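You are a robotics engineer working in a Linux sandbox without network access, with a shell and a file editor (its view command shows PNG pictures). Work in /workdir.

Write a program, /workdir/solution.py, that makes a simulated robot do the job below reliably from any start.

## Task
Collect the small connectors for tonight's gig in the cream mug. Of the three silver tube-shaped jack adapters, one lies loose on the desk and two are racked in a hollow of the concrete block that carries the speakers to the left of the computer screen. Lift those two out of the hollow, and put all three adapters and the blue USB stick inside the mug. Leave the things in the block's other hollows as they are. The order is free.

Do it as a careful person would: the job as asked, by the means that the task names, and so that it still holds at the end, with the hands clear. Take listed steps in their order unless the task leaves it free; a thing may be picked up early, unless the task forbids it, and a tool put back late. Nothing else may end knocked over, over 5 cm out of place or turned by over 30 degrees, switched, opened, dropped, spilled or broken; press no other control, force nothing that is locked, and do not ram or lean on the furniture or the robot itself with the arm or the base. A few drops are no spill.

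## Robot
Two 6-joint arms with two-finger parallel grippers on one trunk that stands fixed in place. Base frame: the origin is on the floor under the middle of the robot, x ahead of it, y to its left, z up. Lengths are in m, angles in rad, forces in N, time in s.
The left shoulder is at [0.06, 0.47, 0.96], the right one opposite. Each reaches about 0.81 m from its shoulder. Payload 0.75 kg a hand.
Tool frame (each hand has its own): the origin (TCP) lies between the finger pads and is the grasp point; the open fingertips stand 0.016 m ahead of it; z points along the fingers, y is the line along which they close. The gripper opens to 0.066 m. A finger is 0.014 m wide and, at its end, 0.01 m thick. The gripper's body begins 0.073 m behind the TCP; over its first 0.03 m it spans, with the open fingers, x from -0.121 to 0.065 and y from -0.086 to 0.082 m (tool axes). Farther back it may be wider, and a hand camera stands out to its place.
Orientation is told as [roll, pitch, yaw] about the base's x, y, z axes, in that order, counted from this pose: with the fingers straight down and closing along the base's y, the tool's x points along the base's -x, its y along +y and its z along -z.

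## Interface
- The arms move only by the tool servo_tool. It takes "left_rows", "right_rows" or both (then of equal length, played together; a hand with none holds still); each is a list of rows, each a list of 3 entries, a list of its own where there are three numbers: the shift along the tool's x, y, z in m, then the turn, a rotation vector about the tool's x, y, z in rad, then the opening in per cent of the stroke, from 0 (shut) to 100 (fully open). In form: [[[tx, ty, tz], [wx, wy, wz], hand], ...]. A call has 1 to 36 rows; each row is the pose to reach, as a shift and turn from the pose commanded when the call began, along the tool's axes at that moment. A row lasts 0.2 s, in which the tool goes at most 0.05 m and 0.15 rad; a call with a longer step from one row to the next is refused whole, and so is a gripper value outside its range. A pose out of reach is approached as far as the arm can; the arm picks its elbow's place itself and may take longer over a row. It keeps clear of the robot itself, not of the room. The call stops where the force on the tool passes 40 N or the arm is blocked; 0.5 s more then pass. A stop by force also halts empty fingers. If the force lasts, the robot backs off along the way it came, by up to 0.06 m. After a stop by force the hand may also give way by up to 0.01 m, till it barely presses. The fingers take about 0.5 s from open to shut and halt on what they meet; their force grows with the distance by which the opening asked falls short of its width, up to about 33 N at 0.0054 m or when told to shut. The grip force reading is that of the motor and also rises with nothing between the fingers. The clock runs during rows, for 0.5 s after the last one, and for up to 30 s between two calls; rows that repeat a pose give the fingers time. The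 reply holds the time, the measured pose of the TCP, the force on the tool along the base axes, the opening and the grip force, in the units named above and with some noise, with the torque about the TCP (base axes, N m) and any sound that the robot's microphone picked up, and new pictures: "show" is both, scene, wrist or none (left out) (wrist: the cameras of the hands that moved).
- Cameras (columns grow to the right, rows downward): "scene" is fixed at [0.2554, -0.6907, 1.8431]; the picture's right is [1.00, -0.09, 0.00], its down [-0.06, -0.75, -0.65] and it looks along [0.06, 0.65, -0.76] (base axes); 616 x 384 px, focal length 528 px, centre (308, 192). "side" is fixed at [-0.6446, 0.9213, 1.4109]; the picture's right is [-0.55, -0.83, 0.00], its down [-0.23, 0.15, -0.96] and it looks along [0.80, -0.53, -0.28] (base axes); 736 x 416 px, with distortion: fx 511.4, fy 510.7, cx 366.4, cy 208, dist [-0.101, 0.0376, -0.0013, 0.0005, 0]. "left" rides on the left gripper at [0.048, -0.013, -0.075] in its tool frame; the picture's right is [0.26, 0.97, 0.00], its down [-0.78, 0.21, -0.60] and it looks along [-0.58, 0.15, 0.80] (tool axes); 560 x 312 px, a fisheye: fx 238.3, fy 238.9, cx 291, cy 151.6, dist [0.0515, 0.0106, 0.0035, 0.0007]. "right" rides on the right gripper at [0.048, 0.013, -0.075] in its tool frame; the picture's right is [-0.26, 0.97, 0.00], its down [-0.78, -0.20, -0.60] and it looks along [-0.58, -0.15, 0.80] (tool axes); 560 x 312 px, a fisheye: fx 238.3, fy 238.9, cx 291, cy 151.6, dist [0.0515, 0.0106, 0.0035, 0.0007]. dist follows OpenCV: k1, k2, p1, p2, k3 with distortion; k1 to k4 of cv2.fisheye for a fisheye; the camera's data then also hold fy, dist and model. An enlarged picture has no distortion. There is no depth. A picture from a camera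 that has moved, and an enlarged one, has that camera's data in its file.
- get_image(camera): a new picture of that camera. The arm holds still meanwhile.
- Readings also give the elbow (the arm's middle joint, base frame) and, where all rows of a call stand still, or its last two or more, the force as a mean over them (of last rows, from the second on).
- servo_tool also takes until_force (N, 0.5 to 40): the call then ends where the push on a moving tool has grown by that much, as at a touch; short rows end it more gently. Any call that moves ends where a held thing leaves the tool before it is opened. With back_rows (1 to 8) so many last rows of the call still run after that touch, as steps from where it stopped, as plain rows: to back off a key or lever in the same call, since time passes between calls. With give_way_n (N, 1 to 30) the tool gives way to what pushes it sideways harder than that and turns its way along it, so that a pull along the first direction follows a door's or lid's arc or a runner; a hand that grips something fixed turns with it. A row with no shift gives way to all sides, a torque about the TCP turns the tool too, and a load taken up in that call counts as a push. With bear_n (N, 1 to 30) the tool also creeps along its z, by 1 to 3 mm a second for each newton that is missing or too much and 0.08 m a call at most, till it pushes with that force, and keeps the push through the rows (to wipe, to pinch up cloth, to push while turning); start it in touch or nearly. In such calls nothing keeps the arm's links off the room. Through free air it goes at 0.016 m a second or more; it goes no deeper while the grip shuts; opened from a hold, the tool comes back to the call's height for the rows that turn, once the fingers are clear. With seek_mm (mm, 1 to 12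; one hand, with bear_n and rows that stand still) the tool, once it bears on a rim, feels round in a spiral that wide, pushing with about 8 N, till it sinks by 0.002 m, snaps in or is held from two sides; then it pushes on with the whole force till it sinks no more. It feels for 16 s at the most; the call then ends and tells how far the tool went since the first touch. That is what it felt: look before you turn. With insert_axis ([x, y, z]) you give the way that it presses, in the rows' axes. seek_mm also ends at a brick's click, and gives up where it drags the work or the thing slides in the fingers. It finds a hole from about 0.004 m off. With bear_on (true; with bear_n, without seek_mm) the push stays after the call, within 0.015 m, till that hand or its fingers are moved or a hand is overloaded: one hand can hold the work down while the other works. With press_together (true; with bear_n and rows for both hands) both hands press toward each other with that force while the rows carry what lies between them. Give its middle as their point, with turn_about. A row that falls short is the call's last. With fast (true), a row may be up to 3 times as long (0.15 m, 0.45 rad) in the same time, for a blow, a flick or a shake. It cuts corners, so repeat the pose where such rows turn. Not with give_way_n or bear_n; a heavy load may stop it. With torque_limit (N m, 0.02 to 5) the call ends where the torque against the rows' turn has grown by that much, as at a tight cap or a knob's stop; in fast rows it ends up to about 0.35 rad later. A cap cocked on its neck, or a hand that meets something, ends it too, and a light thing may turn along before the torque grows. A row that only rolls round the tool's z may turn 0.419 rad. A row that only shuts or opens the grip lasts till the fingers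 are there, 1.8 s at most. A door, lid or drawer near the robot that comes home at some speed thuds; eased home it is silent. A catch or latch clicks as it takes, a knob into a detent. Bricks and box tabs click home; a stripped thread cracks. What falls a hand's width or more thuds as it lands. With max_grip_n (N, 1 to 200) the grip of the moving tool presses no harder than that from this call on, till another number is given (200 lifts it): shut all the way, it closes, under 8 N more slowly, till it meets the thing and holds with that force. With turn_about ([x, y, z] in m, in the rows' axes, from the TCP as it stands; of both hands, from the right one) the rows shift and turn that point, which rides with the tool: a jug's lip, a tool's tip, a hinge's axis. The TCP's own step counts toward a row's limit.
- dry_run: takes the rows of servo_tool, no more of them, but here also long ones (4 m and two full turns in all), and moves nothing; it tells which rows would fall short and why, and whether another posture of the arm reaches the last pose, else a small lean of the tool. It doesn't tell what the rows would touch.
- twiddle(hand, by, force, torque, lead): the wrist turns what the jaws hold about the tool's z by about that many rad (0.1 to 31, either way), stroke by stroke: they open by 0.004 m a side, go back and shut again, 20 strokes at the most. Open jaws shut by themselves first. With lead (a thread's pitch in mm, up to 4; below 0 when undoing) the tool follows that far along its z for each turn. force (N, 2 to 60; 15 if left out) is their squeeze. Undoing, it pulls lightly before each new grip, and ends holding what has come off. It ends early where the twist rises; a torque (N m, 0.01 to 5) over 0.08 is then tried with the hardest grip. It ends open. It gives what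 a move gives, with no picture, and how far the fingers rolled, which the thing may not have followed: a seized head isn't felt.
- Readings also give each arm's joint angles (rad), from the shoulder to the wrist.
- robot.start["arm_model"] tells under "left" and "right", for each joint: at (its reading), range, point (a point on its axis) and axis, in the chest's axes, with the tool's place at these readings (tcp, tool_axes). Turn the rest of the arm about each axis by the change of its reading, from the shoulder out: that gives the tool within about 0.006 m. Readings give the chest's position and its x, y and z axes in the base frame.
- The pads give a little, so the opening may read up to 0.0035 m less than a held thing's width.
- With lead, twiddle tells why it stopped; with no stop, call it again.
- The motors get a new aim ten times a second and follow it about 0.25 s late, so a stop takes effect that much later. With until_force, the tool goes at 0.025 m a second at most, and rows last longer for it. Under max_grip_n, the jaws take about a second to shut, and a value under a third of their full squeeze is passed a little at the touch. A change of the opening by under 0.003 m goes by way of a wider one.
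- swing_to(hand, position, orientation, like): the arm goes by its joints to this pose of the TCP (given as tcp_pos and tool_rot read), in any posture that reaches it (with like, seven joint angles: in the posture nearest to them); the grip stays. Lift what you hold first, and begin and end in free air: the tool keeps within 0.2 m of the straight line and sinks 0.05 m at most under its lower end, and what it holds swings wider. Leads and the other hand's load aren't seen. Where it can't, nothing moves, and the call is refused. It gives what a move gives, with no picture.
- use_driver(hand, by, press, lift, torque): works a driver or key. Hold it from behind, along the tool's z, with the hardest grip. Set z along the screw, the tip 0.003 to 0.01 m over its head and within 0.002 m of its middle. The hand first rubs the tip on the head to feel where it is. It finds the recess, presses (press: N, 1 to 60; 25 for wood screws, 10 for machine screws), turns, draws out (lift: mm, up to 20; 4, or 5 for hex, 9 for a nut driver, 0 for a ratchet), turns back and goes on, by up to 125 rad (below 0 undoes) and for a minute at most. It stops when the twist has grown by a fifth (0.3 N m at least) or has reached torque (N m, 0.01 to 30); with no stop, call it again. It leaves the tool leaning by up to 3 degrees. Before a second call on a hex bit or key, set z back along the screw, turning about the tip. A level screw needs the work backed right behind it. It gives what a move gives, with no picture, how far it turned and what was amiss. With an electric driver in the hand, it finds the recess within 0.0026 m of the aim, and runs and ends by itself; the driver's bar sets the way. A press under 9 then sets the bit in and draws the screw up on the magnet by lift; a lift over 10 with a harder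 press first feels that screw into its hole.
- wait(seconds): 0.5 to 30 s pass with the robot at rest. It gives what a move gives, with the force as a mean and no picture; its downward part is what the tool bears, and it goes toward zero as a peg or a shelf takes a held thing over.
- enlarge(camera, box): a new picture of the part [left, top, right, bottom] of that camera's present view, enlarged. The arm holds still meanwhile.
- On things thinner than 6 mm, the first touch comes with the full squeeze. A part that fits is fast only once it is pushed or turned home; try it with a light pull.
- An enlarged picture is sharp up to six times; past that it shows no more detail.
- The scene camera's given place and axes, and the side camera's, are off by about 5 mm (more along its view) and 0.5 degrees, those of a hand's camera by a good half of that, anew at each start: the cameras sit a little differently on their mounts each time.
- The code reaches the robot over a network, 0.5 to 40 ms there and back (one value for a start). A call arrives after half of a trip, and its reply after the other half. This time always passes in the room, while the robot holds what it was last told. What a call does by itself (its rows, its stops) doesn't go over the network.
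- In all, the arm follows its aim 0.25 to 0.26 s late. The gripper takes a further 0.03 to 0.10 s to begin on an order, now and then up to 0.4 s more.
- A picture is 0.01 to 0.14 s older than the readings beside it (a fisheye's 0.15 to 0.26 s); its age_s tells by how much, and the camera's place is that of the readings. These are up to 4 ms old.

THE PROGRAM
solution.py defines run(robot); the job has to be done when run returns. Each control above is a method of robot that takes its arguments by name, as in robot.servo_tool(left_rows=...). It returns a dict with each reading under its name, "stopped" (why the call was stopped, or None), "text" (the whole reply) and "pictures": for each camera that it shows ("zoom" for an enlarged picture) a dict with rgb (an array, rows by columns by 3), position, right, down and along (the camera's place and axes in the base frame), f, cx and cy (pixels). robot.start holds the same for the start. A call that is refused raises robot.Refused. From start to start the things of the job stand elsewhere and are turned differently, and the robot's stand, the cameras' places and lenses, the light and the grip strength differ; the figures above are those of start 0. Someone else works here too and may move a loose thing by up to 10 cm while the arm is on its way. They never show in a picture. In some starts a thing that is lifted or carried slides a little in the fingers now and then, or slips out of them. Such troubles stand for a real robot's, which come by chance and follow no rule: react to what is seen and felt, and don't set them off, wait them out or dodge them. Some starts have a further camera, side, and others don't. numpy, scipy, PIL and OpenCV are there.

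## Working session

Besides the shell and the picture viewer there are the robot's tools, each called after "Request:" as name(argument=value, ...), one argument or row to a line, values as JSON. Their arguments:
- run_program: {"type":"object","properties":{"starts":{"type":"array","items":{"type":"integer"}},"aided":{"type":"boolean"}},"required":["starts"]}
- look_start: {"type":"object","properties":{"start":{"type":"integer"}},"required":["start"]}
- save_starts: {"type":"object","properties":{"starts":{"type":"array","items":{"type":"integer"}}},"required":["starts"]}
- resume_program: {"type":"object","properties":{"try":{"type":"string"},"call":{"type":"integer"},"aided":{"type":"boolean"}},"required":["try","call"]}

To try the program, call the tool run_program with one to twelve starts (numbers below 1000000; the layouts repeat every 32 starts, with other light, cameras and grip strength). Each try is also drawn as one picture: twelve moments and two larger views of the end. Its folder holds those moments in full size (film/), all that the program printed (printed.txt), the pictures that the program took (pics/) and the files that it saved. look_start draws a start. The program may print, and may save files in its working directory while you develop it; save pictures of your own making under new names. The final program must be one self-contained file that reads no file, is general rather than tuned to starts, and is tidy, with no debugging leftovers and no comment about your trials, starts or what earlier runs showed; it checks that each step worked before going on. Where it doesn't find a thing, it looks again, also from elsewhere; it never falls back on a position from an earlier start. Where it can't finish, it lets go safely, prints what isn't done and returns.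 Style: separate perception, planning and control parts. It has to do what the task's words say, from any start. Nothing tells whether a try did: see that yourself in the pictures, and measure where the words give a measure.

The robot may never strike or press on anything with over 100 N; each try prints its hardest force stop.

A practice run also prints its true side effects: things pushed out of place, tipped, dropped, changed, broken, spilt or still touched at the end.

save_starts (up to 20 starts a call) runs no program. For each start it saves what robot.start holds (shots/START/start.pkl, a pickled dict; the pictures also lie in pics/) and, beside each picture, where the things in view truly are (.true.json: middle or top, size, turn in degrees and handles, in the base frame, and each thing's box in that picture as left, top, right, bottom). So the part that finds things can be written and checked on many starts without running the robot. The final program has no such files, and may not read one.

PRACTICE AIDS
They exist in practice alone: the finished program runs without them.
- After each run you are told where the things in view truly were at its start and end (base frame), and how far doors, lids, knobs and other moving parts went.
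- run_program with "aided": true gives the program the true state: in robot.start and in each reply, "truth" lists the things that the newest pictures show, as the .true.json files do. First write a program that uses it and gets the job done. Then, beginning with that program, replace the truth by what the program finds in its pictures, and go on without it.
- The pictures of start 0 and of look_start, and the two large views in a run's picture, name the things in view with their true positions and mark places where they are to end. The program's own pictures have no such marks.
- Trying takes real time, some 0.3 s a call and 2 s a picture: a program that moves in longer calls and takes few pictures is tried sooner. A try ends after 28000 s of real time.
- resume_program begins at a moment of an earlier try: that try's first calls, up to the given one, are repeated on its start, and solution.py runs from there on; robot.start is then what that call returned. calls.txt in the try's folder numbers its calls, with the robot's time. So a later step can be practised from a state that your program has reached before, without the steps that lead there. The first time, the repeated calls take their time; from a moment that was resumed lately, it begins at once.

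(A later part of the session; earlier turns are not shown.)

```bash
cd /workdir; cat src/10_geometry.py src/20_camera.py src/25_block.py
```

```text
"""Collect three jack adapters and a USB stick in the mug.

The left arm does the work. Its readings are a few degrees off, so every close
move is steered by the hand camera, against the outline of a known shape.
The parts are: geometry, perception, planning, control and the job itself.
Lengths are in m, angles in rad; a pose is a 4 x 4 matrix.
"""
import contextlib
import dataclasses
import functools
import itertools

import cv2
import numpy as np
from scipy.spatial.transform import Rotation

# =============================================================================
# Geometry: poses, the arm, and the shapes of the hand and of the things
# =============================================================================

X, Y, Z = np.eye(3)
DEG = np.pi / 180
FINGERS_DOWN = np.diag([-1.0, 1.0, -1.0])


def unit(vector):
    return vector / np.linalg.norm(vector, axis=-1, keepdims=True)


def turn(vector):
    return Rotation.from_rotvec(vector).as_matrix()


def turn_vector(rotation):
    return Rotation.from_matrix(rotation).as_rotvec()


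def pose(position=(0, 0, 0), rotation=np.eye(3)):
    matrix = np.eye(4)
    matrix[:3, :3], matrix[:3, 3] = rotation, position
    return matrix


def nudge(change):
    """The pose for six numbers: a shift and a rotation vector."""
    return pose(change[:3], turn(change[3:6]))


def level_pose(position, heading):
    return pose(position, turn(heading * Z))


def inverse(matrix):
    return pose(-matrix[:3, 3] @ matrix[:3, :3], matrix[:3, :3].T)


def place(matrix, points):
    return np.asarray(points) @ matrix[:3, :3].T + matrix[:3, 3]


def shifted(matrix, shift):
    return pose(shift) @ matrix


def heading_of(vector):
    return np.arctan2(vector[1], vector[0])


def pointing(heading, dip, roll=0.0):
    """Tool axes with the fingers along a heading, dipped below the level.

    At roll 0 the fingers close sideways and the camera hangs below them.
    """
    return turn(heading * Z) @ turn((np.pi / 2 + dip) * Y) @ turn(roll * Z)


def straight_line(start, end, step, angle_step=None, first=False):
    """Poses from just after start, or with first from start itself, up to end."""
    shift, twist = end[:3, 3] - start[:3, 3], turn_vector(start[:3, :3].T @ end[:3, :3])
    count = int(max(np.linalg.norm(shift) / step, np.linalg.norm(twist) / (angle_step or 4 * step))) + 1
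    return [pose(start[:3, 3] + share * shift, start[:3, :3] @ turn(share * twist))
            for share in np.linspace(0, 1, count + 1)[0 if first else 1:]]


def between(start, end, share):
    return start @ nudge(share * np.r_[(inverse(start) @ end)[:3, 3], turn_vector(start[:3, :3].T @ end[:3, :3])])


def lattice(*axes):
    return np.stack(np.meshgrid(*axes, indexing="ij"), -1).reshape(-1, len(axes))


def span(low, high, step):
    return np.linspace(low, high, int(round((high - low) / step)) + 1)


def box_points(low, high, step):
    """Points all over the faces of a box; step is one length, or one for each axis."""
    counts = (np.subtract(high, low) / step).astype(int) + 2
    points = lattice(*map(np.linspace, low, high, counts))
    return points[((points == low) | (points == high)).any(1)]


def corner_distance(*beyond):
    """The signed distance from a solid, given how far a point is beyond each of its faces."""
    beyond = np.array(np.broadcast_arrays(*beyond))
    return np.linalg.norm(np.maximum(beyond, 0), axis=0) + np.minimum(beyond.max(0), 0)


def box_distance(points, low, high):
    return corner_distance(*np.moveaxis(np.maximum(low - points, points - high), -1, 0))


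def circle(radius, height=0.0, count=48):
    angle = np.arange(count) * 2 * np.pi / count
    return np.column_stack([radius * np.cos(angle), radius * np.sin(angle), height + 0 * angle])


# --- the arm -----------------------------------------------------------------

SHOULDER = {"left": np.array([0.06, 0.47, 0.96]), "right": np.array([0.06, -0.47, 0.96])}
UPPER_ARM = np.array([0.0596, 0.0, 0.3])
FOREARM = 0.3
WRIST_TO_TCP = 0.1997
JOINT_LOW = np.array([-3.054, -1.815, 0.035, -3.054, -1.833, -3.054])
JOINT_HIGH = np.array([3.054, 1.222, 3.107, 3.054, 2.199, 3.054])


def arm_points(joints, side="left"):
    """The elbow, the wrist and the tool pose for six joint angles."""
    upper = turn(-joints[0] * Z) @ turn(joints[1] * Y)
    fore = upper @ turn(joints[2] * Y)
    tool = fore @ turn(-joints[3] * Z) @ turn(joints[4] * Y) @ turn(-joints[5] * Z)
    elbow = SHOULDER[side] + upper @ UPPER_ARM
    wrist = elbow + FOREARM * fore[:, 2]
    return elbow, wrist, pose(wrist + WRIST_TO_TCP * tool[:, 2], tool)


def tool_pose(joints, side="left"):
    return arm_points(joints, side)[2]


def joint_angles(tool, side="left"):
    """The joint angles of the elbow-up posture for a tool pose, or None."""
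    wrist = tool[:3, 3] - WRIST_TO_TCP * tool[:3, 2] - SHOULDER[side]
    upper = np.linalg.norm(UPPER_ARM)
    cosine = (wrist @ wrist - upper ** 2 - FOREARM ** 2) / (2 * upper * FOREARM)
    if abs(cosine) > 1:
        return None
    bend, crank = np.arccos(cosine), np.arctan2(UPPER_ARM[0], UPPER_ARM[2])
    lean = (np.arctan2(np.hypot(*wrist[:2]), wrist[2])
            - np.arctan2(FOREARM * np.sin(bend), upper + FOREARM * cosine))
    heading = heading_of(wrist)
    rest = (turn(heading * Z) @ turn((lean + bend) * Y)).T @ tool[:3, :3]
    return np.array([-heading, lean - crank, bend + crank, -np.arctan2(rest[1, 2], rest[0, 2]),
                     np.arccos(np.clip(rest[2, 2], -1, 1)), -np.arctan2(rest[2, 1], -rest[2, 0])])


# --- the hand (tool frame) ---------------------------------------------------

STROKE = 0.066
TIP = np.array([0.0, 0.0, 0.016])           # midway between the fingertips
HEEL = TIP + 0.007 * X                      # the tips' edge on the camera's side
CAMERA = np.array([0.048, -0.013, -0.075])
FREE_SIGHT = unit(np.array([-0.27, 0.06, 0.96]))    # the middle of what it sees past the fingers
HAND_BODY = np.vstack([
    box_points((-0.022, -0.082, -0.103), (0.022, 0.082, -0.073), 0.02),     # the fingers' rail
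    box_points((-0.121, -0.025, -0.135), (-0.03, 0.025, -0.09), 0.02),      # the bracket
    box_points((0.02, -0.028, -0.095), (0.066, 0.002, -0.068), 0.02),       # the camera
    *[circle(0.038, -back, 10) for back in (0.12, 0.15, 0.18, 0.21)]])      # the wrist
FINGER = np.vstack([        # the room that a finger needs, with y counted from its inner face
    box_points((-0.007, 0, -0.016), (0.007, 0.01, 0.016), (0.02, 0.03, 0.003)),
    box_points((-0.0083, 0, -0.021), (0.0083, 0.0163, -0.016), (0.02, 0.03, 0.003)),
    box_points((-0.0183, 0, -0.042), (0.0156, 0.0242, -0.021), (0.02, 0.03, 0.003)),
    box_points((-0.028, 0, -0.073), (0.027, 0.028, -0.042), (0.02, 0.03, 0.016))])


def fingers(opening):
    return np.vstack([(FINGER + opening / 2 * Y) * [1, side, 1] for side in (1, -1)])


def hand_points(opening):
    return np.vstack([fingers(opening), HAND_BODY])


def finger_edge(back, opening, finger, camera_side, outer):
    """Points on one of the four long edges that a finger shows, so far back from its tip."""
    back = np.asarray(back, float)
    x = 0.0093 + 0.195 * back if camera_side else -0.0007 - 0.365 * back
    y = 0.0003 + 0.442 * back if outer else -0.0002 + 0.098 * back
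    return TIP + np.column_stack([x, finger * (opening / 2 + y), -back])


def finger_hull(opening, finger):
    """Points round all that a finger hides."""
    back = span(0, 0.054, 0.003)
    edges = [finger_edge(back, opening, finger, *kind) for kind in itertools.product((True, False), repeat=2)]
    root = lattice((-0.0272, 0.0275), (0.007, 0.017, 0.027), (-0.045, -0.05, -0.055))
    foot = lattice((-0.0237, 0.0183), (0.008, 0.027), (-0.062, -0.071))
    return np.vstack(edges + [(np.vstack([root, foot]) + opening / 2 * Y) * [1, finger, 1]])


# --- the block (its frame: x into the hollows, y to the left, z up; the origin
#     is on the floor of the leftmost hollow, in the middle of its mouth) ------

HOLLOWS = ((0.0, 0.0407), (-0.1082, 0.0425), (-0.2173, 0.0412))     # middle, half width
HOLLOW_HEIGHT = 0.0498
HOLLOW_FILLET = 0.0167
HOLLOW_FLOOR = 0.0008
HOLLOW_ROOM = ((-1, -0.0415, HOLLOW_FLOOR), (1, 0.0415, 0.0486))    # what the leftmost one leaves the fingers
BLOCK_SIDES = (-0.305, 0.0916)
BLOCK_FOOT, BLOCK_TOP = -0.022, 0.070


def hollow_outline(middle, half_width, step=0.003):
    """The mouth of a hollow, as a closed run of points."""
    corners = []
    for quarter, (left, up) in enumerate(((1, 1), (-1, 1), (-1, -1), (1, -1))):
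        angle = np.linspace(quarter, quarter + 1, 12) * np.pi / 2
        centre = np.array([left * (half_width - HOLLOW_FILLET), up * (HOLLOW_HEIGHT / 2 - HOLLOW_FILLET)])
        corners.append(centre + HOLLOW_FILLET * np.column_stack([np.cos(angle), np.sin(angle)]))
    loop = np.vstack(corners + corners[:1])[:49] + [middle, HOLLOW_HEIGHT / 2]
    run = np.r_[0, np.cumsum(np.linalg.norm(np.diff(loop, axis=0), axis=1))]
    at = np.arange(0, run[-1], step)
    return np.column_stack([0 * at, np.interp(at, run, loop[:, 0]), np.interp(at, run, loop[:, 1])])


def in_hollow(points):
    """How far points in the block's frame are inside the nearest hollow's walls."""
    up = np.abs(points[..., 2] - HOLLOW_HEIGHT / 2) - HOLLOW_HEIGHT / 2 + HOLLOW_FILLET
    return np.max([HOLLOW_FILLET - corner_distance(np.abs(points[..., 1] - middle) - half_width + HOLLOW_FILLET, up)
                   for middle, half_width in HOLLOWS], axis=0)


# --- the workplace (its frame: the block's origin, turned square to the desk) -

BLOCK_SKEW = 28 * DEG
DESK_LEVEL = -0.194
DESK_CORNER = (-0.283, 0.098)       # its front left one
FURNITURE = (       # turn, low corner, high corner
    (BLOCK_SKEW, (0.0, BLOCK_SIDES[0], BLOCK_FOOT), (0.3, BLOCK_SIDES[1], 0.8)),    # block and speakers
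    (0.0, (0.0, -1.5, -0.05), (0.5, 0.11, -0.015)),                                 # shelf
    (0.0, (0.0, 0.07, -0.2), (0.5, 0.11, -0.02)),                                   # its side
    (0.0, (0.19, -1.5, -0.05), (0.5, -0.2, 0.8)),                                   # screen
    (12 * DEG, (-0.085, -0.013, -0.2), (0.02, 0.09, -0.098)),                       # recorder
    (0.0, (-0.085, -1.5, -0.2), (0.2, -0.355, -0.13)),                              # audio interface
    (0.0, (-0.205, -1.5, -0.2), (0.0, -0.52, -0.17)))                               # keyboard


# --- the mug (its frame: x towards the handle, the origin under its middle) ---

MUG_HEIGHT, MUG_RADIUS, MUG_BORE = 0.095, 0.039, 0.0355
HANDLE_BOX = ((0.0, -0.009, 0.018), (0.078, 0.009, 0.088))
HANDLE_LOOP = np.array([(0.05, 0, 0.08), (0.06, 0, 0.078), (0.068, 0, 0.07), (0.072, 0, 0.056), (0.068, 0, 0.042)])


# --- the connectors (frame: x along the thing, z up; the origin is in the
#     middle of the blunt end) -------------------------------------------------

@dataclasses.dataclass(frozen=True)
class Shape:
    """A thick body with a thin plug."""
    name: str
    length: float
    body_length: float
    width: float
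    height: float
    plug_width: float
    grips: tuple        # where along it the fingers may take it, best first
    blue: bool

    def parts(self):
        """The body's and the plug's box."""
        body, plug = np.array([0, self.width, self.height]) / 2, np.array([0, self.plug_width, self.height / 2]) / 2
        return (-body, body + self.body_length * X), (self.body_length * X - plug, plug + self.length * X)

    def points(self, step=0.02):
        return np.vstack([box_points(low, high, (step, 0.02, 0.02)) for low, high in self.parts()])


ADAPTER = Shape("jack adapter", 0.048, 0.018, 0.0125, 0.0113, 0.0064, (0.01,), False)
STICK = Shape("USB stick", 0.052, 0.040, 0.018, 0.009, 0.012, (0.021, 0.012, 0.029), True)
SHIM = Shape("wooden shim", 0.13, 0.13, 0.018, 0.003, 0.0, (), False)
AXIS_HEIGHT = HOLLOW_FLOOR + ADAPTER.height / 2      # of an adapter in the hollow
BARREL_RADIUS, SOCKET_RADIUS = 0.006, 0.0018


@dataclasses.dataclass
class Item:
    shape: Shape
    pose: np.ndarray

    def points(self, step=0.02):
        return place(self.pose, self.shape.points(step))

    def at(self, along):
        return place(self.pose, along * X)

    def middle(self):
        return self.at(self.shape.length / 2)

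    def ground(self):
        """The level on which it lies."""
        return self.pose[2, 3] - self.shape.height / 2

    def seen_from(self, frame):
        return Item(self.shape, inverse(frame) @ self.pose)


def ring(radius, first=0.0, last=2 * np.pi, count=32):
    """Points of a circle round the x axis, counted from the top."""
    angle = np.linspace(first, last, count, endpoint=False) + (last - first) / count / 2
    return radius * np.column_stack([0 * angle, np.sin(angle), np.cos(angle)])


# =============================================================================
# Perception
# =============================================================================

class View:
    """A picture of the hand camera, with the hand's pose, its opening and what it holds."""

    def __init__(self, picture, hand=None, opening=None, mount=np.eye(4), held=None):
        self.rgb = np.asarray(picture["rgb"], np.float32)
        self.smooth = cv2.GaussianBlur(self.rgb, (0, 0), 0.7)
        axes = np.column_stack([picture[name] for name in ("right", "down", "along")])
        self.camera = pose(picture["position"], axes) @ mount
        self.focal = np.array([picture["f"], picture.get("fy", picture["f"])])
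        self.centre = np.array([picture["cx"], picture["cy"]]) - 0.5
        self.model, self.dist = picture.get("model"), picture.get("dist")
        self.size = np.array(self.rgb.shape[1::-1])
        self.hand, self.opening, self.held = hand, opening, held
        self.block = None       # the block's pose as it showed from here

    def pixels(self, points):
        x, y, z = np.moveaxis((points - self.camera[:3, 3]) @ self.camera[:3, :3], -1, 0)
        if self.model == "fisheye":
            radius = np.hypot(x, y) + 1e-12
            angle = np.minimum(np.arctan2(radius, z), 1.5)
            scale = angle * np.polyval(np.r_[self.dist[::-1], 1], angle ** 2) / radius
            a, b = x * scale, y * scale
        else:
            a, b = x / np.maximum(z, 1e-4), y / np.maximum(z, 1e-4)
            if self.model == "radial":
                k1, k2, p1, p2, k3 = self.dist
                r2 = np.minimum(a * a + b * b, 1.5)
                scale = np.polyval([k3, k2, k1, 1], r2)
                a, b = (a * scale + 2 * p1 * a * b + p2 * (r2 + 2 * a * a),
                        b * scale + 2 * p2 * a * b + p1 * (r2 + 2 * b * b))
        return np.stack([a, b], -1) * self.focal + self.centre

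    def colours(self, pixels, image=None):
        flat = pixels.reshape(-1, pixels.shape[-2], 2).astype(np.float32)
        image = self.smooth if image is None else image
        values = [cv2.remap(image, part, None, cv2.INTER_LINEAR, borderMode=cv2.BORDER_REPLICATE)
                  for part in np.array_split(flat, len(flat) // 30000 + 1)]
        return np.concatenate(values).reshape(pixels.shape[:-1] + image.shape[2:])

    def inside(self, pixels):
        fits = ((pixels > 2) & (pixels < self.size - 3)).all(-1)
        if self.model == "fisheye":
            fits &= np.linalg.norm((pixels - self.centre) / self.focal, axis=-1) < 1.12
        return fits

    def finger_mask(self):
        mask = np.zeros(self.rgb.shape[:2], np.uint8)
        parts = [self.held.points()] if self.held else []
        for finger in (1, -1):
            points = finger_hull(self.opening, finger)
            parts += [points[points[:, 2] > -0.04], points[points[:, 2] < -0.03]]
        for part in parts:
            corners = np.clip(self.pixels(place(self.hand, part)), -3e4, 3e4).astype(np.int32)
            cv2.fillConvexPoly(mask, cv2.convexHull(corners), 255)
        return cv2.dilate(mask, np.ones((5, 5), np.uint8))

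    def shows(self, pixels):
        """Which pixels are in the picture and not behind the fingers."""
        return self.inside(pixels) & (self.colours(pixels, self.finger_mask) == 0)


def normals_of(curves):
    tangent = unit(np.concatenate([np.gradient(curve, axis=-2) for curve in curves], -2) + 1e-12)
    return np.stack([tangent[..., 1], -tangent[..., 0]], -1)


def colour_step(before, after):
    """The strength of an edge of any colour, from 0 to 1."""
    change = np.linalg.norm(after - before, axis=-1)
    return change / (change + 12 + 0.1 * np.linalg.norm(after + before, axis=-1))


def rising_step(before, after):
    """The strength of an edge from dark to bright, from 0 to 1."""
    change = np.maximum((after - before).sum(-1), 0)
    return change / (change + 20 + 0.1 * (after + before).sum(-1))


def find_edges(view, curves, reach, step, masked):
    """The strongest edge across each point of the curves: place, normal and weight."""
    points, normals = np.vstack(curves), normals_of(curves)
    offsets = np.arange(-reach - 1, reach + 1.01, 0.25)
    profile = view.colours(points[:, None] + offsets[:, None] * normals[:, None])
    before, after, offsets = profile[:, :-8], profile[:, 8:], offsets[4:-4]
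    strength = step(before, after)
    change = np.linalg.norm(after - before, axis=-1) * (strength > 0)
    peaks = np.zeros_like(change, bool)
    peaks[:, 1:-1] = (change[:, 1:-1] >= change[:, :-2]) & (change[:, 1:-1] > change[:, 2:])
    merit = peaks * strength * (1 - 0.4 * (offsets / reach) ** 2)
    found = points + offsets[merit.argmax(1), None] * normals
    seen = view.shows(found) if masked else view.inside(found)
    return found, normals, np.minimum(merit.max(1) / 0.4, 1) * seen, seen


def fit_outline(views, outline, spread, reaches, step=colour_step, start=None, masked=True):
    """Fit parameters so that outline(view, parameters), curves in pixels, lies on edges.

    spread is how far each parameter is expected to be from zero; reaches are the
    search distances of the rounds, as angles. Gives the parameters and the share of
    the visible outline that lies on an edge.
    """
    spread = np.asarray(spread, float)
    values = np.zeros(len(spread)) if start is None else np.array(start, float)

    def points_at(parameters):
        return np.vstack([curve for view in views for curve in outline(view, parameters)])

    for reach in reaches:
        parts = [find_edges(view, outline(view, values), max(1.5, reach * view.focal[0]), step, masked)
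                 for view in views]
        found, normals, weight, seen = (np.concatenate(column) for column in zip(*parts))
        slack = np.concatenate([np.full(len(part[0]), max(0.5, reach * view.focal[0] / 3))
                                for view, part in zip(views, parts)])
        here = points_at(values)
        miss = ((found - here) * normals).sum(1) / slack
        slope = np.column_stack([((points_at(values + 1e-3 * change) - here) * normals).sum(1) * 1e3 / slack
                                 for change in np.diag(spread)])
        move = np.zeros(len(spread))
        for _ in range(6):
            trust = 0.25 * weight / (1 + (miss - slope @ move) ** 2) ** 2
            move = np.linalg.solve((slope.T * trust) @ slope + np.eye(len(spread)),
                                   slope.T @ (trust * miss) - values / spread)
        values = values + move * spread
    agrees = weight * (np.abs(miss - slope @ move) < 1.5)
    return values, agrees.sum() / max(seen.sum(), 0.25 * len(seen))


def edge_support(view, curves, gap=1.0, step=colour_step, masked=True):
    """The mean edge strength along curves, which may hold many guesses at once."""
    points, normals = np.concatenate(curves, -2), normals_of(curves)
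    seen = view.shows(points) if masked else view.inside(points)
    strength = step(view.colours(points - gap * normals), view.colours(points + gap * normals))
    return (strength * seen).sum(-1) / np.maximum(seen.sum(-1), 0.6 * seen.shape[-1])


# --- the hand camera's mount -------------------------------------------------

def finger_outline(opening):
    """The edges of the fingers that the hand camera sees against the background."""
    curves = []
    for finger in (1, -1):
        curves.append(finger_edge(span(0.002, 0.04, 0.002), opening, finger, True, True))
        if opening > 0.015:
            curves.append(finger_edge(span(0.002, 0.05, 0.002), opening, finger, False, False))
        if opening > 0.03 or finger > 0:
            corners = [finger_edge([0], opening, finger, side, False)[0] for side in (True, False)]
            curves.append(np.linspace(*corners, 8)[1:-1])
    return curves


def find_mount(views):
    """How the hand camera really sits, from the fingers: a correction and its merit."""
    def outline(view, change):
        undo = view.camera @ inverse(nudge(change)) @ inverse(view.camera)
        play = change[6] * (view.opening - STROKE / 2) / STROKE + change[7]
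        return [view.pixels(place(undo @ view.hand, curve)) for curve in finger_outline(view.opening + play)]

    shifts = lattice(*[span(-0.009, 0.009, 0.001)] * 3)
    support = sum(edge_support(view, [view.pixels(place(view.hand, curve) - (shifts @ view.camera[:3, :3].T)[:, None])
                                      for curve in finger_outline(view.opening)], 0.006 * view.focal[0], masked=False)
                  for view in views)
    best = shifts[np.argmax(support)]
    change, merit = fit_outline(views, outline, [0.004] * 3 + [0.005] * 3 + [0.0005] * 2,
                                (0.02, 0.012, 0.012, 0.008, 0.006, 0.006), start=np.r_[best, np.zeros(5)], masked=False)
    return nudge(change), merit


# --- the block ---------------------------------------------------------------

MOUTHS = [hollow_outline(*hollow) for hollow in HOLLOWS]


def fit_block(view, guess, leeway):
    """The block's pose as this picture shows it, and the merit of the fit."""
    sight = place(inverse(guess), view.camera[:3, 3])
    cell = max(0.0015, leeway / 15)
    shifts = lattice([0], span(-leeway, leeway, cell), span(-leeway, leeway, cell))
    gap = max(cell * view.focal[0] / np.linalg.norm(sight), 1.5)
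    trials = []
    for nearer, roll in lattice((-0.5, 0, 0.5), (-2, 0, 2)) * leeway if leeway > 0.01 else [(0, 0)]:
        trial = guess @ pose(nearer * unit(sight), turn(roll * X))
        curves = [view.pixels(place(trial, mouth[::2] + shifts[:, None])) for mouth in MOUTHS]
        support = edge_support(view, curves, gap, rising_step)
        trials.append((support.max(), trial @ pose(shifts[support.argmax()])))
    guess = max(trials, key=lambda pair: pair[0])[1]

    def outline(view, change):
        return [view.pixels(place(guess @ nudge(change), mouth)) for mouth in MOUTHS]

    change, merit = fit_outline([view], outline, [leeway] * 3 + [3 * leeway] * 3,
                                (0.03, 0.03, 0.02, 0.014, 0.01, 0.007, 0.005, 0.004), rising_step)
    return guess @ nudge(change), merit


def follow_block(view, guess):
    """Fit the block near a guess, with more leeway as long as the fit is doubtful."""
    fits = []
    for leeway in (0.008, 0.015, 0.022, 0.03):
        fits.append(fit_block(view, guess, leeway))
        if fits[-1][1] > 0.8:
            break
    return max(fits, key=lambda fit: fit[1])


def find_block(view):
    """Search a picture for an upright face with the block's three hollows."""
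    cell = 0.004
    across, up = span(*BLOCK_SIDES, cell), span(BLOCK_FOOT, BLOCK_TOP, cell)
    face = lattice([0], across, up)
    template = (in_hollow(face) < 0).reshape(len(across), len(up)).astype(np.float32)
    sideways, heights = span(-0.7, 0.7, cell), span(0.85, 1.2, cell)
    brightness, guesses = np.log(view.smooth.sum(-1) + 40), []
    for heading, distance in itertools.product(span(-30, 60, 10) * DEG, 0.2 * 1.05 ** np.arange(28)):
        plane = level_pose(view.camera[:3, 3] * [1, 1, 0], heading) @ pose(distance * X)
        pixels = view.pixels(place(plane, lattice([0], sideways, heights))).reshape(len(sideways), -1, 2)
        match = cv2.matchTemplate(view.colours(pixels, brightness), template, cv2.TM_CCOEFF_NORMED)
        seen = cv2.matchTemplate(view.shows(pixels).astype(np.float32), 0 * template + 1, cv2.TM_CCORR)
        match[seen < 0.8 * template.size] = 0
        i, j = np.unravel_index(match.argmax(), match.shape)
        guess = plane @ pose([0, sideways[i] - across[0], heights[j] - up[0]])
        if np.linalg.norm(guess[:3, 3] - SHOULDER["left"]) < 0.85:
            guesses.append((match.max(), guess))
    guesses.sort(key=lambda pair: -pair[0])
    return max((fit_block(view, guess, 0.02) for _, guess in guesses[:4]), key=lambda fit: fit[1], default=(None, 0))


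FACE_RIM = ring(BARREL_RADIUS, -130 * DEG, 130 * DEG)
FACE_SOCKET = ring(SOCKET_RADIUS, count=12)


def face_curves(view, middles):
    """The rim and the socket of barrel faces with these middles in the block's frame."""
    return [view.pixels(place(view.block, middles[..., None, :] + shape)) for shape in (FACE_RIM, FACE_SOCKET)]


def face_support(view, rim, socket):
    gap = 0.0005 * view.focal[0] / np.linalg.norm(view.block[:3, 3] - view.camera[:3, 3])
    return 0.75 * edge_support(view, [rim], gap, rising_step) + 0.25 * edge_support(view, [socket], gap)


def shows_face(view, face):
    """Whether a picture shows a barrel's face about where it was."""
    middles = face + lattice(span(-0.004, 0.004, 0.002), *[span(-0.003, 0.003, 0.0005)] * 2)
    return face_support(view, *face_curves(view, middles)).max() > 0.35


def find_barrel_faces(views):
    """The blunt ends of adapters in the hollow: (merit, middle in the block's frame), best first."""
    places = lattice(span(-0.02, 0.135, 0.002), span(-0.035, 0.035, 0.0005), AXIS_HEIGHT + span(-0.0005, 0.0005, 0.0005))
    supports, discs, seen = [], [], 0
    for view in views:
        rim, socket = face_curves(view, places)
        supports.append(face_support(view, rim, socket))
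        seen += np.minimum(view.shows(rim).mean(1) / 0.6, 1)
        discs.append((socket.mean(1), np.linalg.norm(rim[:, 0] - socket.mean(1), axis=1)))
    supports, faces = np.array(supports), []
    for _ in range(3):
        merit = supports.sum(0) / np.maximum(seen, 2)
        best = merit.argmax()
        change, _ = fit_outline(views, lambda view, change: face_curves(view, places[best] + change)[:1],
                                [0.01, 0.002, 0.0004], (0.005, 0.003, 0.002), rising_step)
        faces.append((merit[best], places[best] + change))
        for support, (middles, radii) in zip(supports, discs):
            support[np.linalg.norm(middles - middles[best], axis=1) < 0.8 * radii[best]] = 0
    return faces
```

```bash
cd /workdir; cat src/30_desk.py src/35_shim.py
```

```text
# --- the things on the desk --------------------------------------------------

def top_view(view, middle, reach, cell):
    """The picture laid on a level plane: the places, their colours and which of them it shows."""
    steps = span(-reach, reach, cell)
    places = (middle + lattice(steps, steps, [0])).reshape(len(steps), -1, 3)
    pixels = view.pixels(places)
    return places, view.colours(pixels), view.shows(pixels)


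def coolness(colours):
    """Blue against red. The wood of the desk is the warmest thing, in light and in shade."""
    return np.log((colours[..., 2] + 10) / (colours[..., 0] + 10))


def ramp(values, low, high):
    return np.clip((values - low) / (high - low), 0, 1).astype(np.float32)


def mean_under(kernel, values, seen, least=0.6):
    """The mean of the seen values under a kernel; it sinks where too few are seen."""
    kernel = (kernel / kernel.sum()).astype(np.float32)
    sums = cv2.filter2D(np.dstack([values * seen, seen]).astype(np.float32), -1, kernel, borderType=cv2.BORDER_CONSTANT)
    return sums[..., 0] / np.maximum(sums[..., 1], least)


def narrow_parts(image, width):
    """What rises above its surroundings in an image and is less than so many cells wide."""
    size = int(width / 2) * 2 + 1
    return image - cv2.morphologyEx(image, cv2.MORPH_OPEN, np.ones((size, size), np.uint8))


def busyness(colours, seen, cell):
    """The relative change of colour per millimetre at the edges round each cell."""
    slopes = np.gradient(cv2.GaussianBlur(np.log(colours + 10), (0, 0), 0.0004 / cell), 1000 * cell, axis=(0, 1))
    steepness = np.sqrt(np.square(slopes).sum(0).mean(-1)) * cv2.erode(seen.astype(np.uint8), None)
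    disc = cv2.getStructuringElement(cv2.MORPH_ELLIPSE, (int(0.009 / cell) | 1,) * 2)
    return cv2.morphologyEx(steepness, cv2.MORPH_CLOSE, disc)


def creaminess(colours, wood):
    return ramp(coolness(colours) - wood, 0.25, 0.6) * ramp(colours[..., 1], 90, 190) * (colours[..., 0] > colours[..., 2])


def connector_looks(shape, colours, seen, cell, known):
    """For each cell of a top view, how like a body, a plug and the bare desk it looks.

    Where the thing is known to be, a paler blue will do for the stick, since glare washes
    it out, and sharp edges will do for an adapter, since it mirrors the desk.
    """
    cool = coolness(colours)
    wood = np.percentile(cool[seen], 10)
    smooth = cv2.GaussianBlur(np.where(seen, cool, 2), (0, 0), 0.001 / cell)
    ground = smooth - narrow_parts(smooth, 0.026 / cell)
    blue = ramp(cool - wood, 0.6, 1.0) if known and shape.blue else ramp(cool - wood, 1.2, 1.6)
    odd = ramp(cool - ground, 0.1, 0.35)
    bare = 1 - np.maximum(odd, ramp(ground - wood, 0.45, 0.7))
    if shape.blue:
        dark = ramp(narrow_parts(-np.log(colours[..., 1] + 10), 0.04 / cell), 0.3, 0.7)
        return blue, (odd + dark) / 2 * (1 - blue), bare
    other = np.maximum(blue, ramp(cool - wood, 0.4, 0.7) * ramp(colours[..., 1], 170, 210))
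    other = cv2.dilate(other - narrow_parts(other, 0.004 / cell), np.ones((int(0.004 / cell) | 1,) * 2, np.uint8))
    metal = odd * (1 - other)
    if known:
        busy = ramp(busyness(colours, seen, cell), 0.035, 0.1)
        metal, bare = 0.4 * metal + 0.6 * busy, 0.4 * bare + 0.6 * (1 - busy)
    return metal, metal, bare


def find_connectors(view, shape, around, reach, cell, headings=None, count=1):
    """Connectors that lie within reach of a point of the desk: (merit, connector), best first."""
    known = headings is not None
    headings = headings if known else span(0, 350, 10) * DEG
    margin, middle = 0.044, around + shape.height / 2 * Z
    places, colours, seen = top_view(view, middle, reach + margin, cell)
    if seen.mean() < 0.05:
        return []
    body_look, plug_look, bare = connector_looks(shape, colours, seen, cell, known)
    steps, sight = span(-margin, margin, cell), middle - view.camera[:3, 3]
    rays = lattice(steps, steps, [0]).reshape(len(steps), -1, 1, 3) + np.outer(span(-0.3, 0.3, 0.15) * shape.height, sight / sight[2])
    merits = []
    for heading in headings:
        local = rays @ turn(heading * Z) + shape.length / 2 * X
        body, plug = (box_distance(local, *box).min(-1) for box in shape.parts())
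        thick, thin = mean_under(body < 0, body_look, seen), mean_under((plug < 0) & (body > 0), plug_look, seen)
        fill = 0.85 * thick + 0.15 * thin if shape.blue else np.sqrt(np.maximum(thick * thin, 0))
        outside, (along, across, _) = np.minimum(body, plug), np.moveaxis(local[:, :, 2], -1, 0)
        sides = (along < 0, along > shape.length, across > 0, across < 0)
        taken = [mean_under((outside > 0.002) & (outside < 0.008) & side, 1 - bare, seen, 0.3) for side in sides]
        merits.append(fill - 0.5 * np.mean(taken[2:], 0) - 0.5 * np.max(taken, 0))
    merit, best_heading = np.max(merits, 0), np.argmax(merits, 0)
    merit[np.abs(places - around)[..., :2].max(-1) > reach] = -1
    found = []
    for _ in range(count):
        best = np.unravel_index(merit.argmax(), merit.shape)
        lying = level_pose(places[best], headings[best_heading[best]]) @ pose(-shape.length / 2 * X)
        found.append((merit[best], Item(shape, lying)))
        merit[np.linalg.norm(places - places[best], axis=-1) < 0.04] = -1
    return found


def grain_heading(view, connector):
    """The connector's heading, from the way that its edges and glints run."""
    places, colours, seen = top_view(view, connector.middle(), 0.032, 0.0005)
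    local = place(inverse(connector.pose), places)
    near = np.min([box_distance(local, *box) for box in connector.shape.parts()], 0) < 0.003
    near &= cv2.erode(seen.astype(np.uint8), np.ones((7, 7), np.uint8)) > 0
    slope_x, slope_y = np.gradient(cv2.GaussianBlur(np.log(colours + 10), (0, 0), 1), axis=(0, 1))
    rough = heading_of(connector.pose[:3, 0])
    slopes = ((slope_y - 1j * slope_x) * np.exp(-1j * rough))[near]
    return rough + np.angle((slopes ** 2)[np.abs(slopes.imag) < 0.6 * np.abs(slopes.real)].sum()) / 2


def find_again(view, shape, around, reach, heading):
    """A connector whose place and heading are roughly known, found closely: (merit, connector)."""
    for _, rough in find_connectors(view, shape, around, reach, 0.0007, heading + span(-20, 20, 8) * DEG):
        foot = rough.middle() - shape.height / 2 * Z
        return find_connectors(view, shape, foot, 0.006, 0.0007, [grain_heading(view, rough)])[0]
    return 0, None


def with_plug(view, stick):
    """The stick, turned end for end if the outline of its plug shows better that way."""
    _, (low, high) = stick.shape.parts()
    corners = [(low[0] + 0.003, low[1], high[2]), (high[0], low[1], high[2]), high, (low[0] + 0.003, high[1], high[2])]
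    sides = [np.linspace(*ends, 8)[1:-1] for ends in zip(corners, corners[1:])]
    shifts = lattice(span(-0.005, 0.005, 0.0005), span(-0.003, 0.003, 0.0005), [0])
    gap = max(1.0, 0.0006 * view.focal[0] / np.linalg.norm(stick.middle() - view.camera[:3, 3]))

    def support(option):
        curves = [view.pixels(place(option.pose, side + shifts[:, None])) for side in sides]
        return np.prod([edge_support(view, [curve], gap) for curve in curves], 0).max()

    return max(stick, Item(stick.shape, stick.pose @ level_pose(low[0] * X, np.pi)), key=support)


def mug_edges(camera):
    """The edge of a mug's bore and its silhouette, as a camera sees them; all in the mug's frame."""
    facing, half = heading_of(camera), np.arccos(min(MUG_RADIUS / np.hypot(*camera[:2]), 1))

    def arc(radius, height, first, last):
        angle = facing + np.linspace(first, last, int(abs(last - first) / 0.13) + 2)
        return np.column_stack([radius * np.cos(angle), radius * np.sin(angle), height + 0 * angle])

    lip = MUG_HEIGHT - 0.002
    top, foot = arc(MUG_RADIUS, lip, half, 2 * np.pi - half), arc(MUG_RADIUS, 0.003, -half, half)
    wall = [foot, np.linspace(top[-1], foot[0], 10), np.linspace(foot[-1], top[0], 10)]
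    return [arc(MUG_BORE, lip, 2 * np.pi, 0), top] + (wall if half > 0.7 else [])


def fit_mug(view, guess):
    """The mug's pose from its edges, and the merit of the fit, which sinks if the rim is hidden."""
    camera, rim = place(inverse(guess), view.camera[:3, 3]), pose(MUG_HEIGHT * Z)
    edges = mug_edges(camera)

    def outline(view, change):
        return [view.pixels(place(guess @ rim @ nudge(np.r_[change, 0]) @ inverse(rim), edge)) for edge in edges]

    reaches = np.array([0.006, 0.005, 0.0035, 0.0025, 0.0015, 0.001]) / np.linalg.norm(camera - MUG_HEIGHT * Z)
    change, merit = fit_outline([view], outline, [0.008, 0.008, 0.012, 0.04, 0.04], reaches, rising_step)
    return shifted(guess, change[:3]), merit * min(view.shows(outline(view, change)[0]).mean() / 0.5, 1)


def find_mug(view, around, reach, slack=0.016):
    """The upright mug within reach of a point of the desk, whose level may be off by slack, and the fit's merit."""
    cell, fits = 0.0015, []
    steps = span(-0.048, 0.048, cell)
    radius = np.hypot(*np.meshgrid(steps, steps))
    above = max(view.camera[2, 3] - around[2] - MUG_HEIGHT, 0.05)
    for rise in np.linspace(-slack, slack, int(20 * slack / above) + 2):
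        places, colours, seen = top_view(view, around + (MUG_HEIGHT + rise) * Z, reach + 0.048, cell)
        if seen.mean() < 0.05:
            continue
        cream = creaminess(colours, np.percentile(coolness(colours[seen]), 10))
        rim, outside, inside = (mean_under((radius > low) & (radius < high), cream, seen) for low, high in
                                ((MUG_BORE, MUG_RADIUS), (MUG_RADIUS + 0.002, 0.047), (0.026, MUG_BORE - 0.002)))
        score = (rim - 0.5 * (outside + inside)) * (np.abs(places - around)[..., :2].max(-1) <= reach)
        best = np.unravel_index(score.argmax(), score.shape)
        fits.append(fit_mug(view, pose(places[best] - MUG_HEIGHT * Z)))
    return max(fits, key=lambda fit: fit[1], default=(None, 0))


def with_handle(view, mug):
    """The mug's pose, turned to where the picture shows its handle or cannot show it."""
    body = np.vstack([circle(MUG_RADIUS + 0.002, height) for height in (0, MUG_HEIGHT)])
    covered = np.zeros(view.rgb.shape[:2], np.uint8)
    cv2.fillConvexPoly(covered, cv2.convexHull(view.pixels(place(mug, body)).astype(np.int32)), 255)
    turned = [level_pose(mug[:3, 3], heading) for heading in np.arange(0, 360, 3) * DEG]
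    pixels = view.pixels(np.array([place(option, HANDLE_LOOP) for option in turned]))
    seen, colours = view.shows(pixels) & (view.colours(pixels, covered) == 0), view.colours(pixels)
    cream = creaminess(colours, np.percentile(coolness(colours), 10))
    score = np.where(seen, cream, 0.3).mean(1)
    return turned[np.argmax(sum(np.roll(score, shift) for shift in range(-2, 3)))]


# --- the wooden shim (frame: x from its round end to its square one, z up) ----

def shim_edges(camera):
    """The silhouette of the shim for a camera in its frame; the curve's normals point outwards."""
    corners, normals = [], []
    for quarter, radius in enumerate((0.0035, 0.0075, 0.0075, 0.0035)):
        outward = circle(1, count=16)[np.arange(4 * quarter, 4 * quarter + 5) % 16]
        centre = SHIM.length / 2 * X + np.sign(outward[2]) * (np.array([SHIM.length, SHIM.width, 0]) / 2 - radius)
        corners.append(centre + radius * outward)
        normals.append(outward)
    loop, outward = (np.vstack(part + part[:1])[:21] for part in (corners, normals))
    run = np.r_[0, np.cumsum(np.linalg.norm(np.diff(loop, axis=0) * [1, 2, 0], axis=1))]
    points, outward = (np.column_stack([np.interp(np.arange(0, run[-1], 0.004), run, column) for column in values.T])
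                       for values in (loop, outward))
    facing = np.tanh(20 * (unit(camera - points) * outward).sum(1))
    points[:, 2] = -facing * np.sign(camera[2]) * SHIM.height / 2
    return points[::1 if camera[2] < 0 else -1]


def orange_step(inside, outside):
    """The strength of an edge from a stronger to a weaker orange, from 0 to 1."""
    change = np.maximum((inside - outside) @ [1, 0, -1], 0)
    return change / (change + 8 + 0.1 * inside[..., 0])


def fit_shim(view, guess, spread):
    """The shim's pose from its outline, and the merit of the fit. spread counts in its own axes."""
    edges = shim_edges(place(inverse(guess), view.camera[:3, 3]))
    middle = pose(SHIM.length / 2 * X)

    def moved(change):
        return guess @ middle @ nudge(change) @ inverse(middle)

    change, merit = fit_outline([view], lambda view, change: [view.pixels(place(moved(change), edges))],
                                spread, (0.045, 0.03, 0.02, 0.014, 0.01, 0.007, 0.005), orange_step)
    return moved(change), merit


def follow_shim(view, guess, leeway=0.03):
    """The shim's pose near a guess, and the merit of the fit."""
    camera, middle = view.camera[:3, 3], place(guess, SHIM.length / 2 * X)
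    edges, sight = shim_edges(place(inverse(guess), camera))[::2], unit(middle - camera)
    across = unit(np.cross(sight, guess[:3, 0]))
    shifts = lattice(span(-leeway, leeway, 0.002), span(-leeway, leeway, 0.002)) @ [across, np.cross(sight, across)]
    gap, trials = 0.0015 * view.focal[0] / np.linalg.norm(middle - camera), []
    for nearer, yaw, pitch in lattice((-leeway / 2, 0, leeway / 2), span(-8, 8, 4) * DEG, span(-6, 6, 6) * DEG):
        trial = pose(middle - nearer * sight, guess[:3, :3] @ turn((0, pitch, yaw))) @ pose(-SHIM.length / 2 * X)
        support = edge_support(view, [view.pixels(place(trial, edges) + shifts[:, None])], gap, orange_step)
        trials.append((support.max(), shifted(trial, shifts[support.argmax()])))
    trials.sort(key=lambda pair: -pair[0])
    return max((fit_shim(view, trial, [0.01] * 3 + [0.04, 0.07, 0.07]) for _, trial in trials[:3]), key=lambda fit: fit[1])


def find_shim(view, around, reach):
    """The shim, lying within reach of a point of the shelf with its round end to the right; and the merit."""
    cell, margin = 0.002, 0.076
    places, colours, seen = top_view(view, around, reach + margin, cell)
    orange = ramp(narrow_parts(colours[..., 0] - colours[..., 2], 0.03 / cell), 10, 50)
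    steps, headings, merits = span(-margin, margin, cell), span(0, 176, 4) * DEG, []
    for heading in headings:
        local = lattice(steps, steps, [0]).reshape(len(steps), -1, 3) @ turn(heading * Z)
        outside = box_distance(local + SHIM.length / 2 * X, *SHIM.parts()[0])
        merits.append(mean_under(outside < 0, orange, seen, 0.8) - mean_under(abs(outside - 0.007) < 0.004, orange, seen))
    which, *best = np.unravel_index(np.argmax(merits), np.shape(merits))
    return follow_shim(view, level_pose(places[tuple(best)], headings[which]) @ pose(-SHIM.length / 2 * X), 0.02)
```

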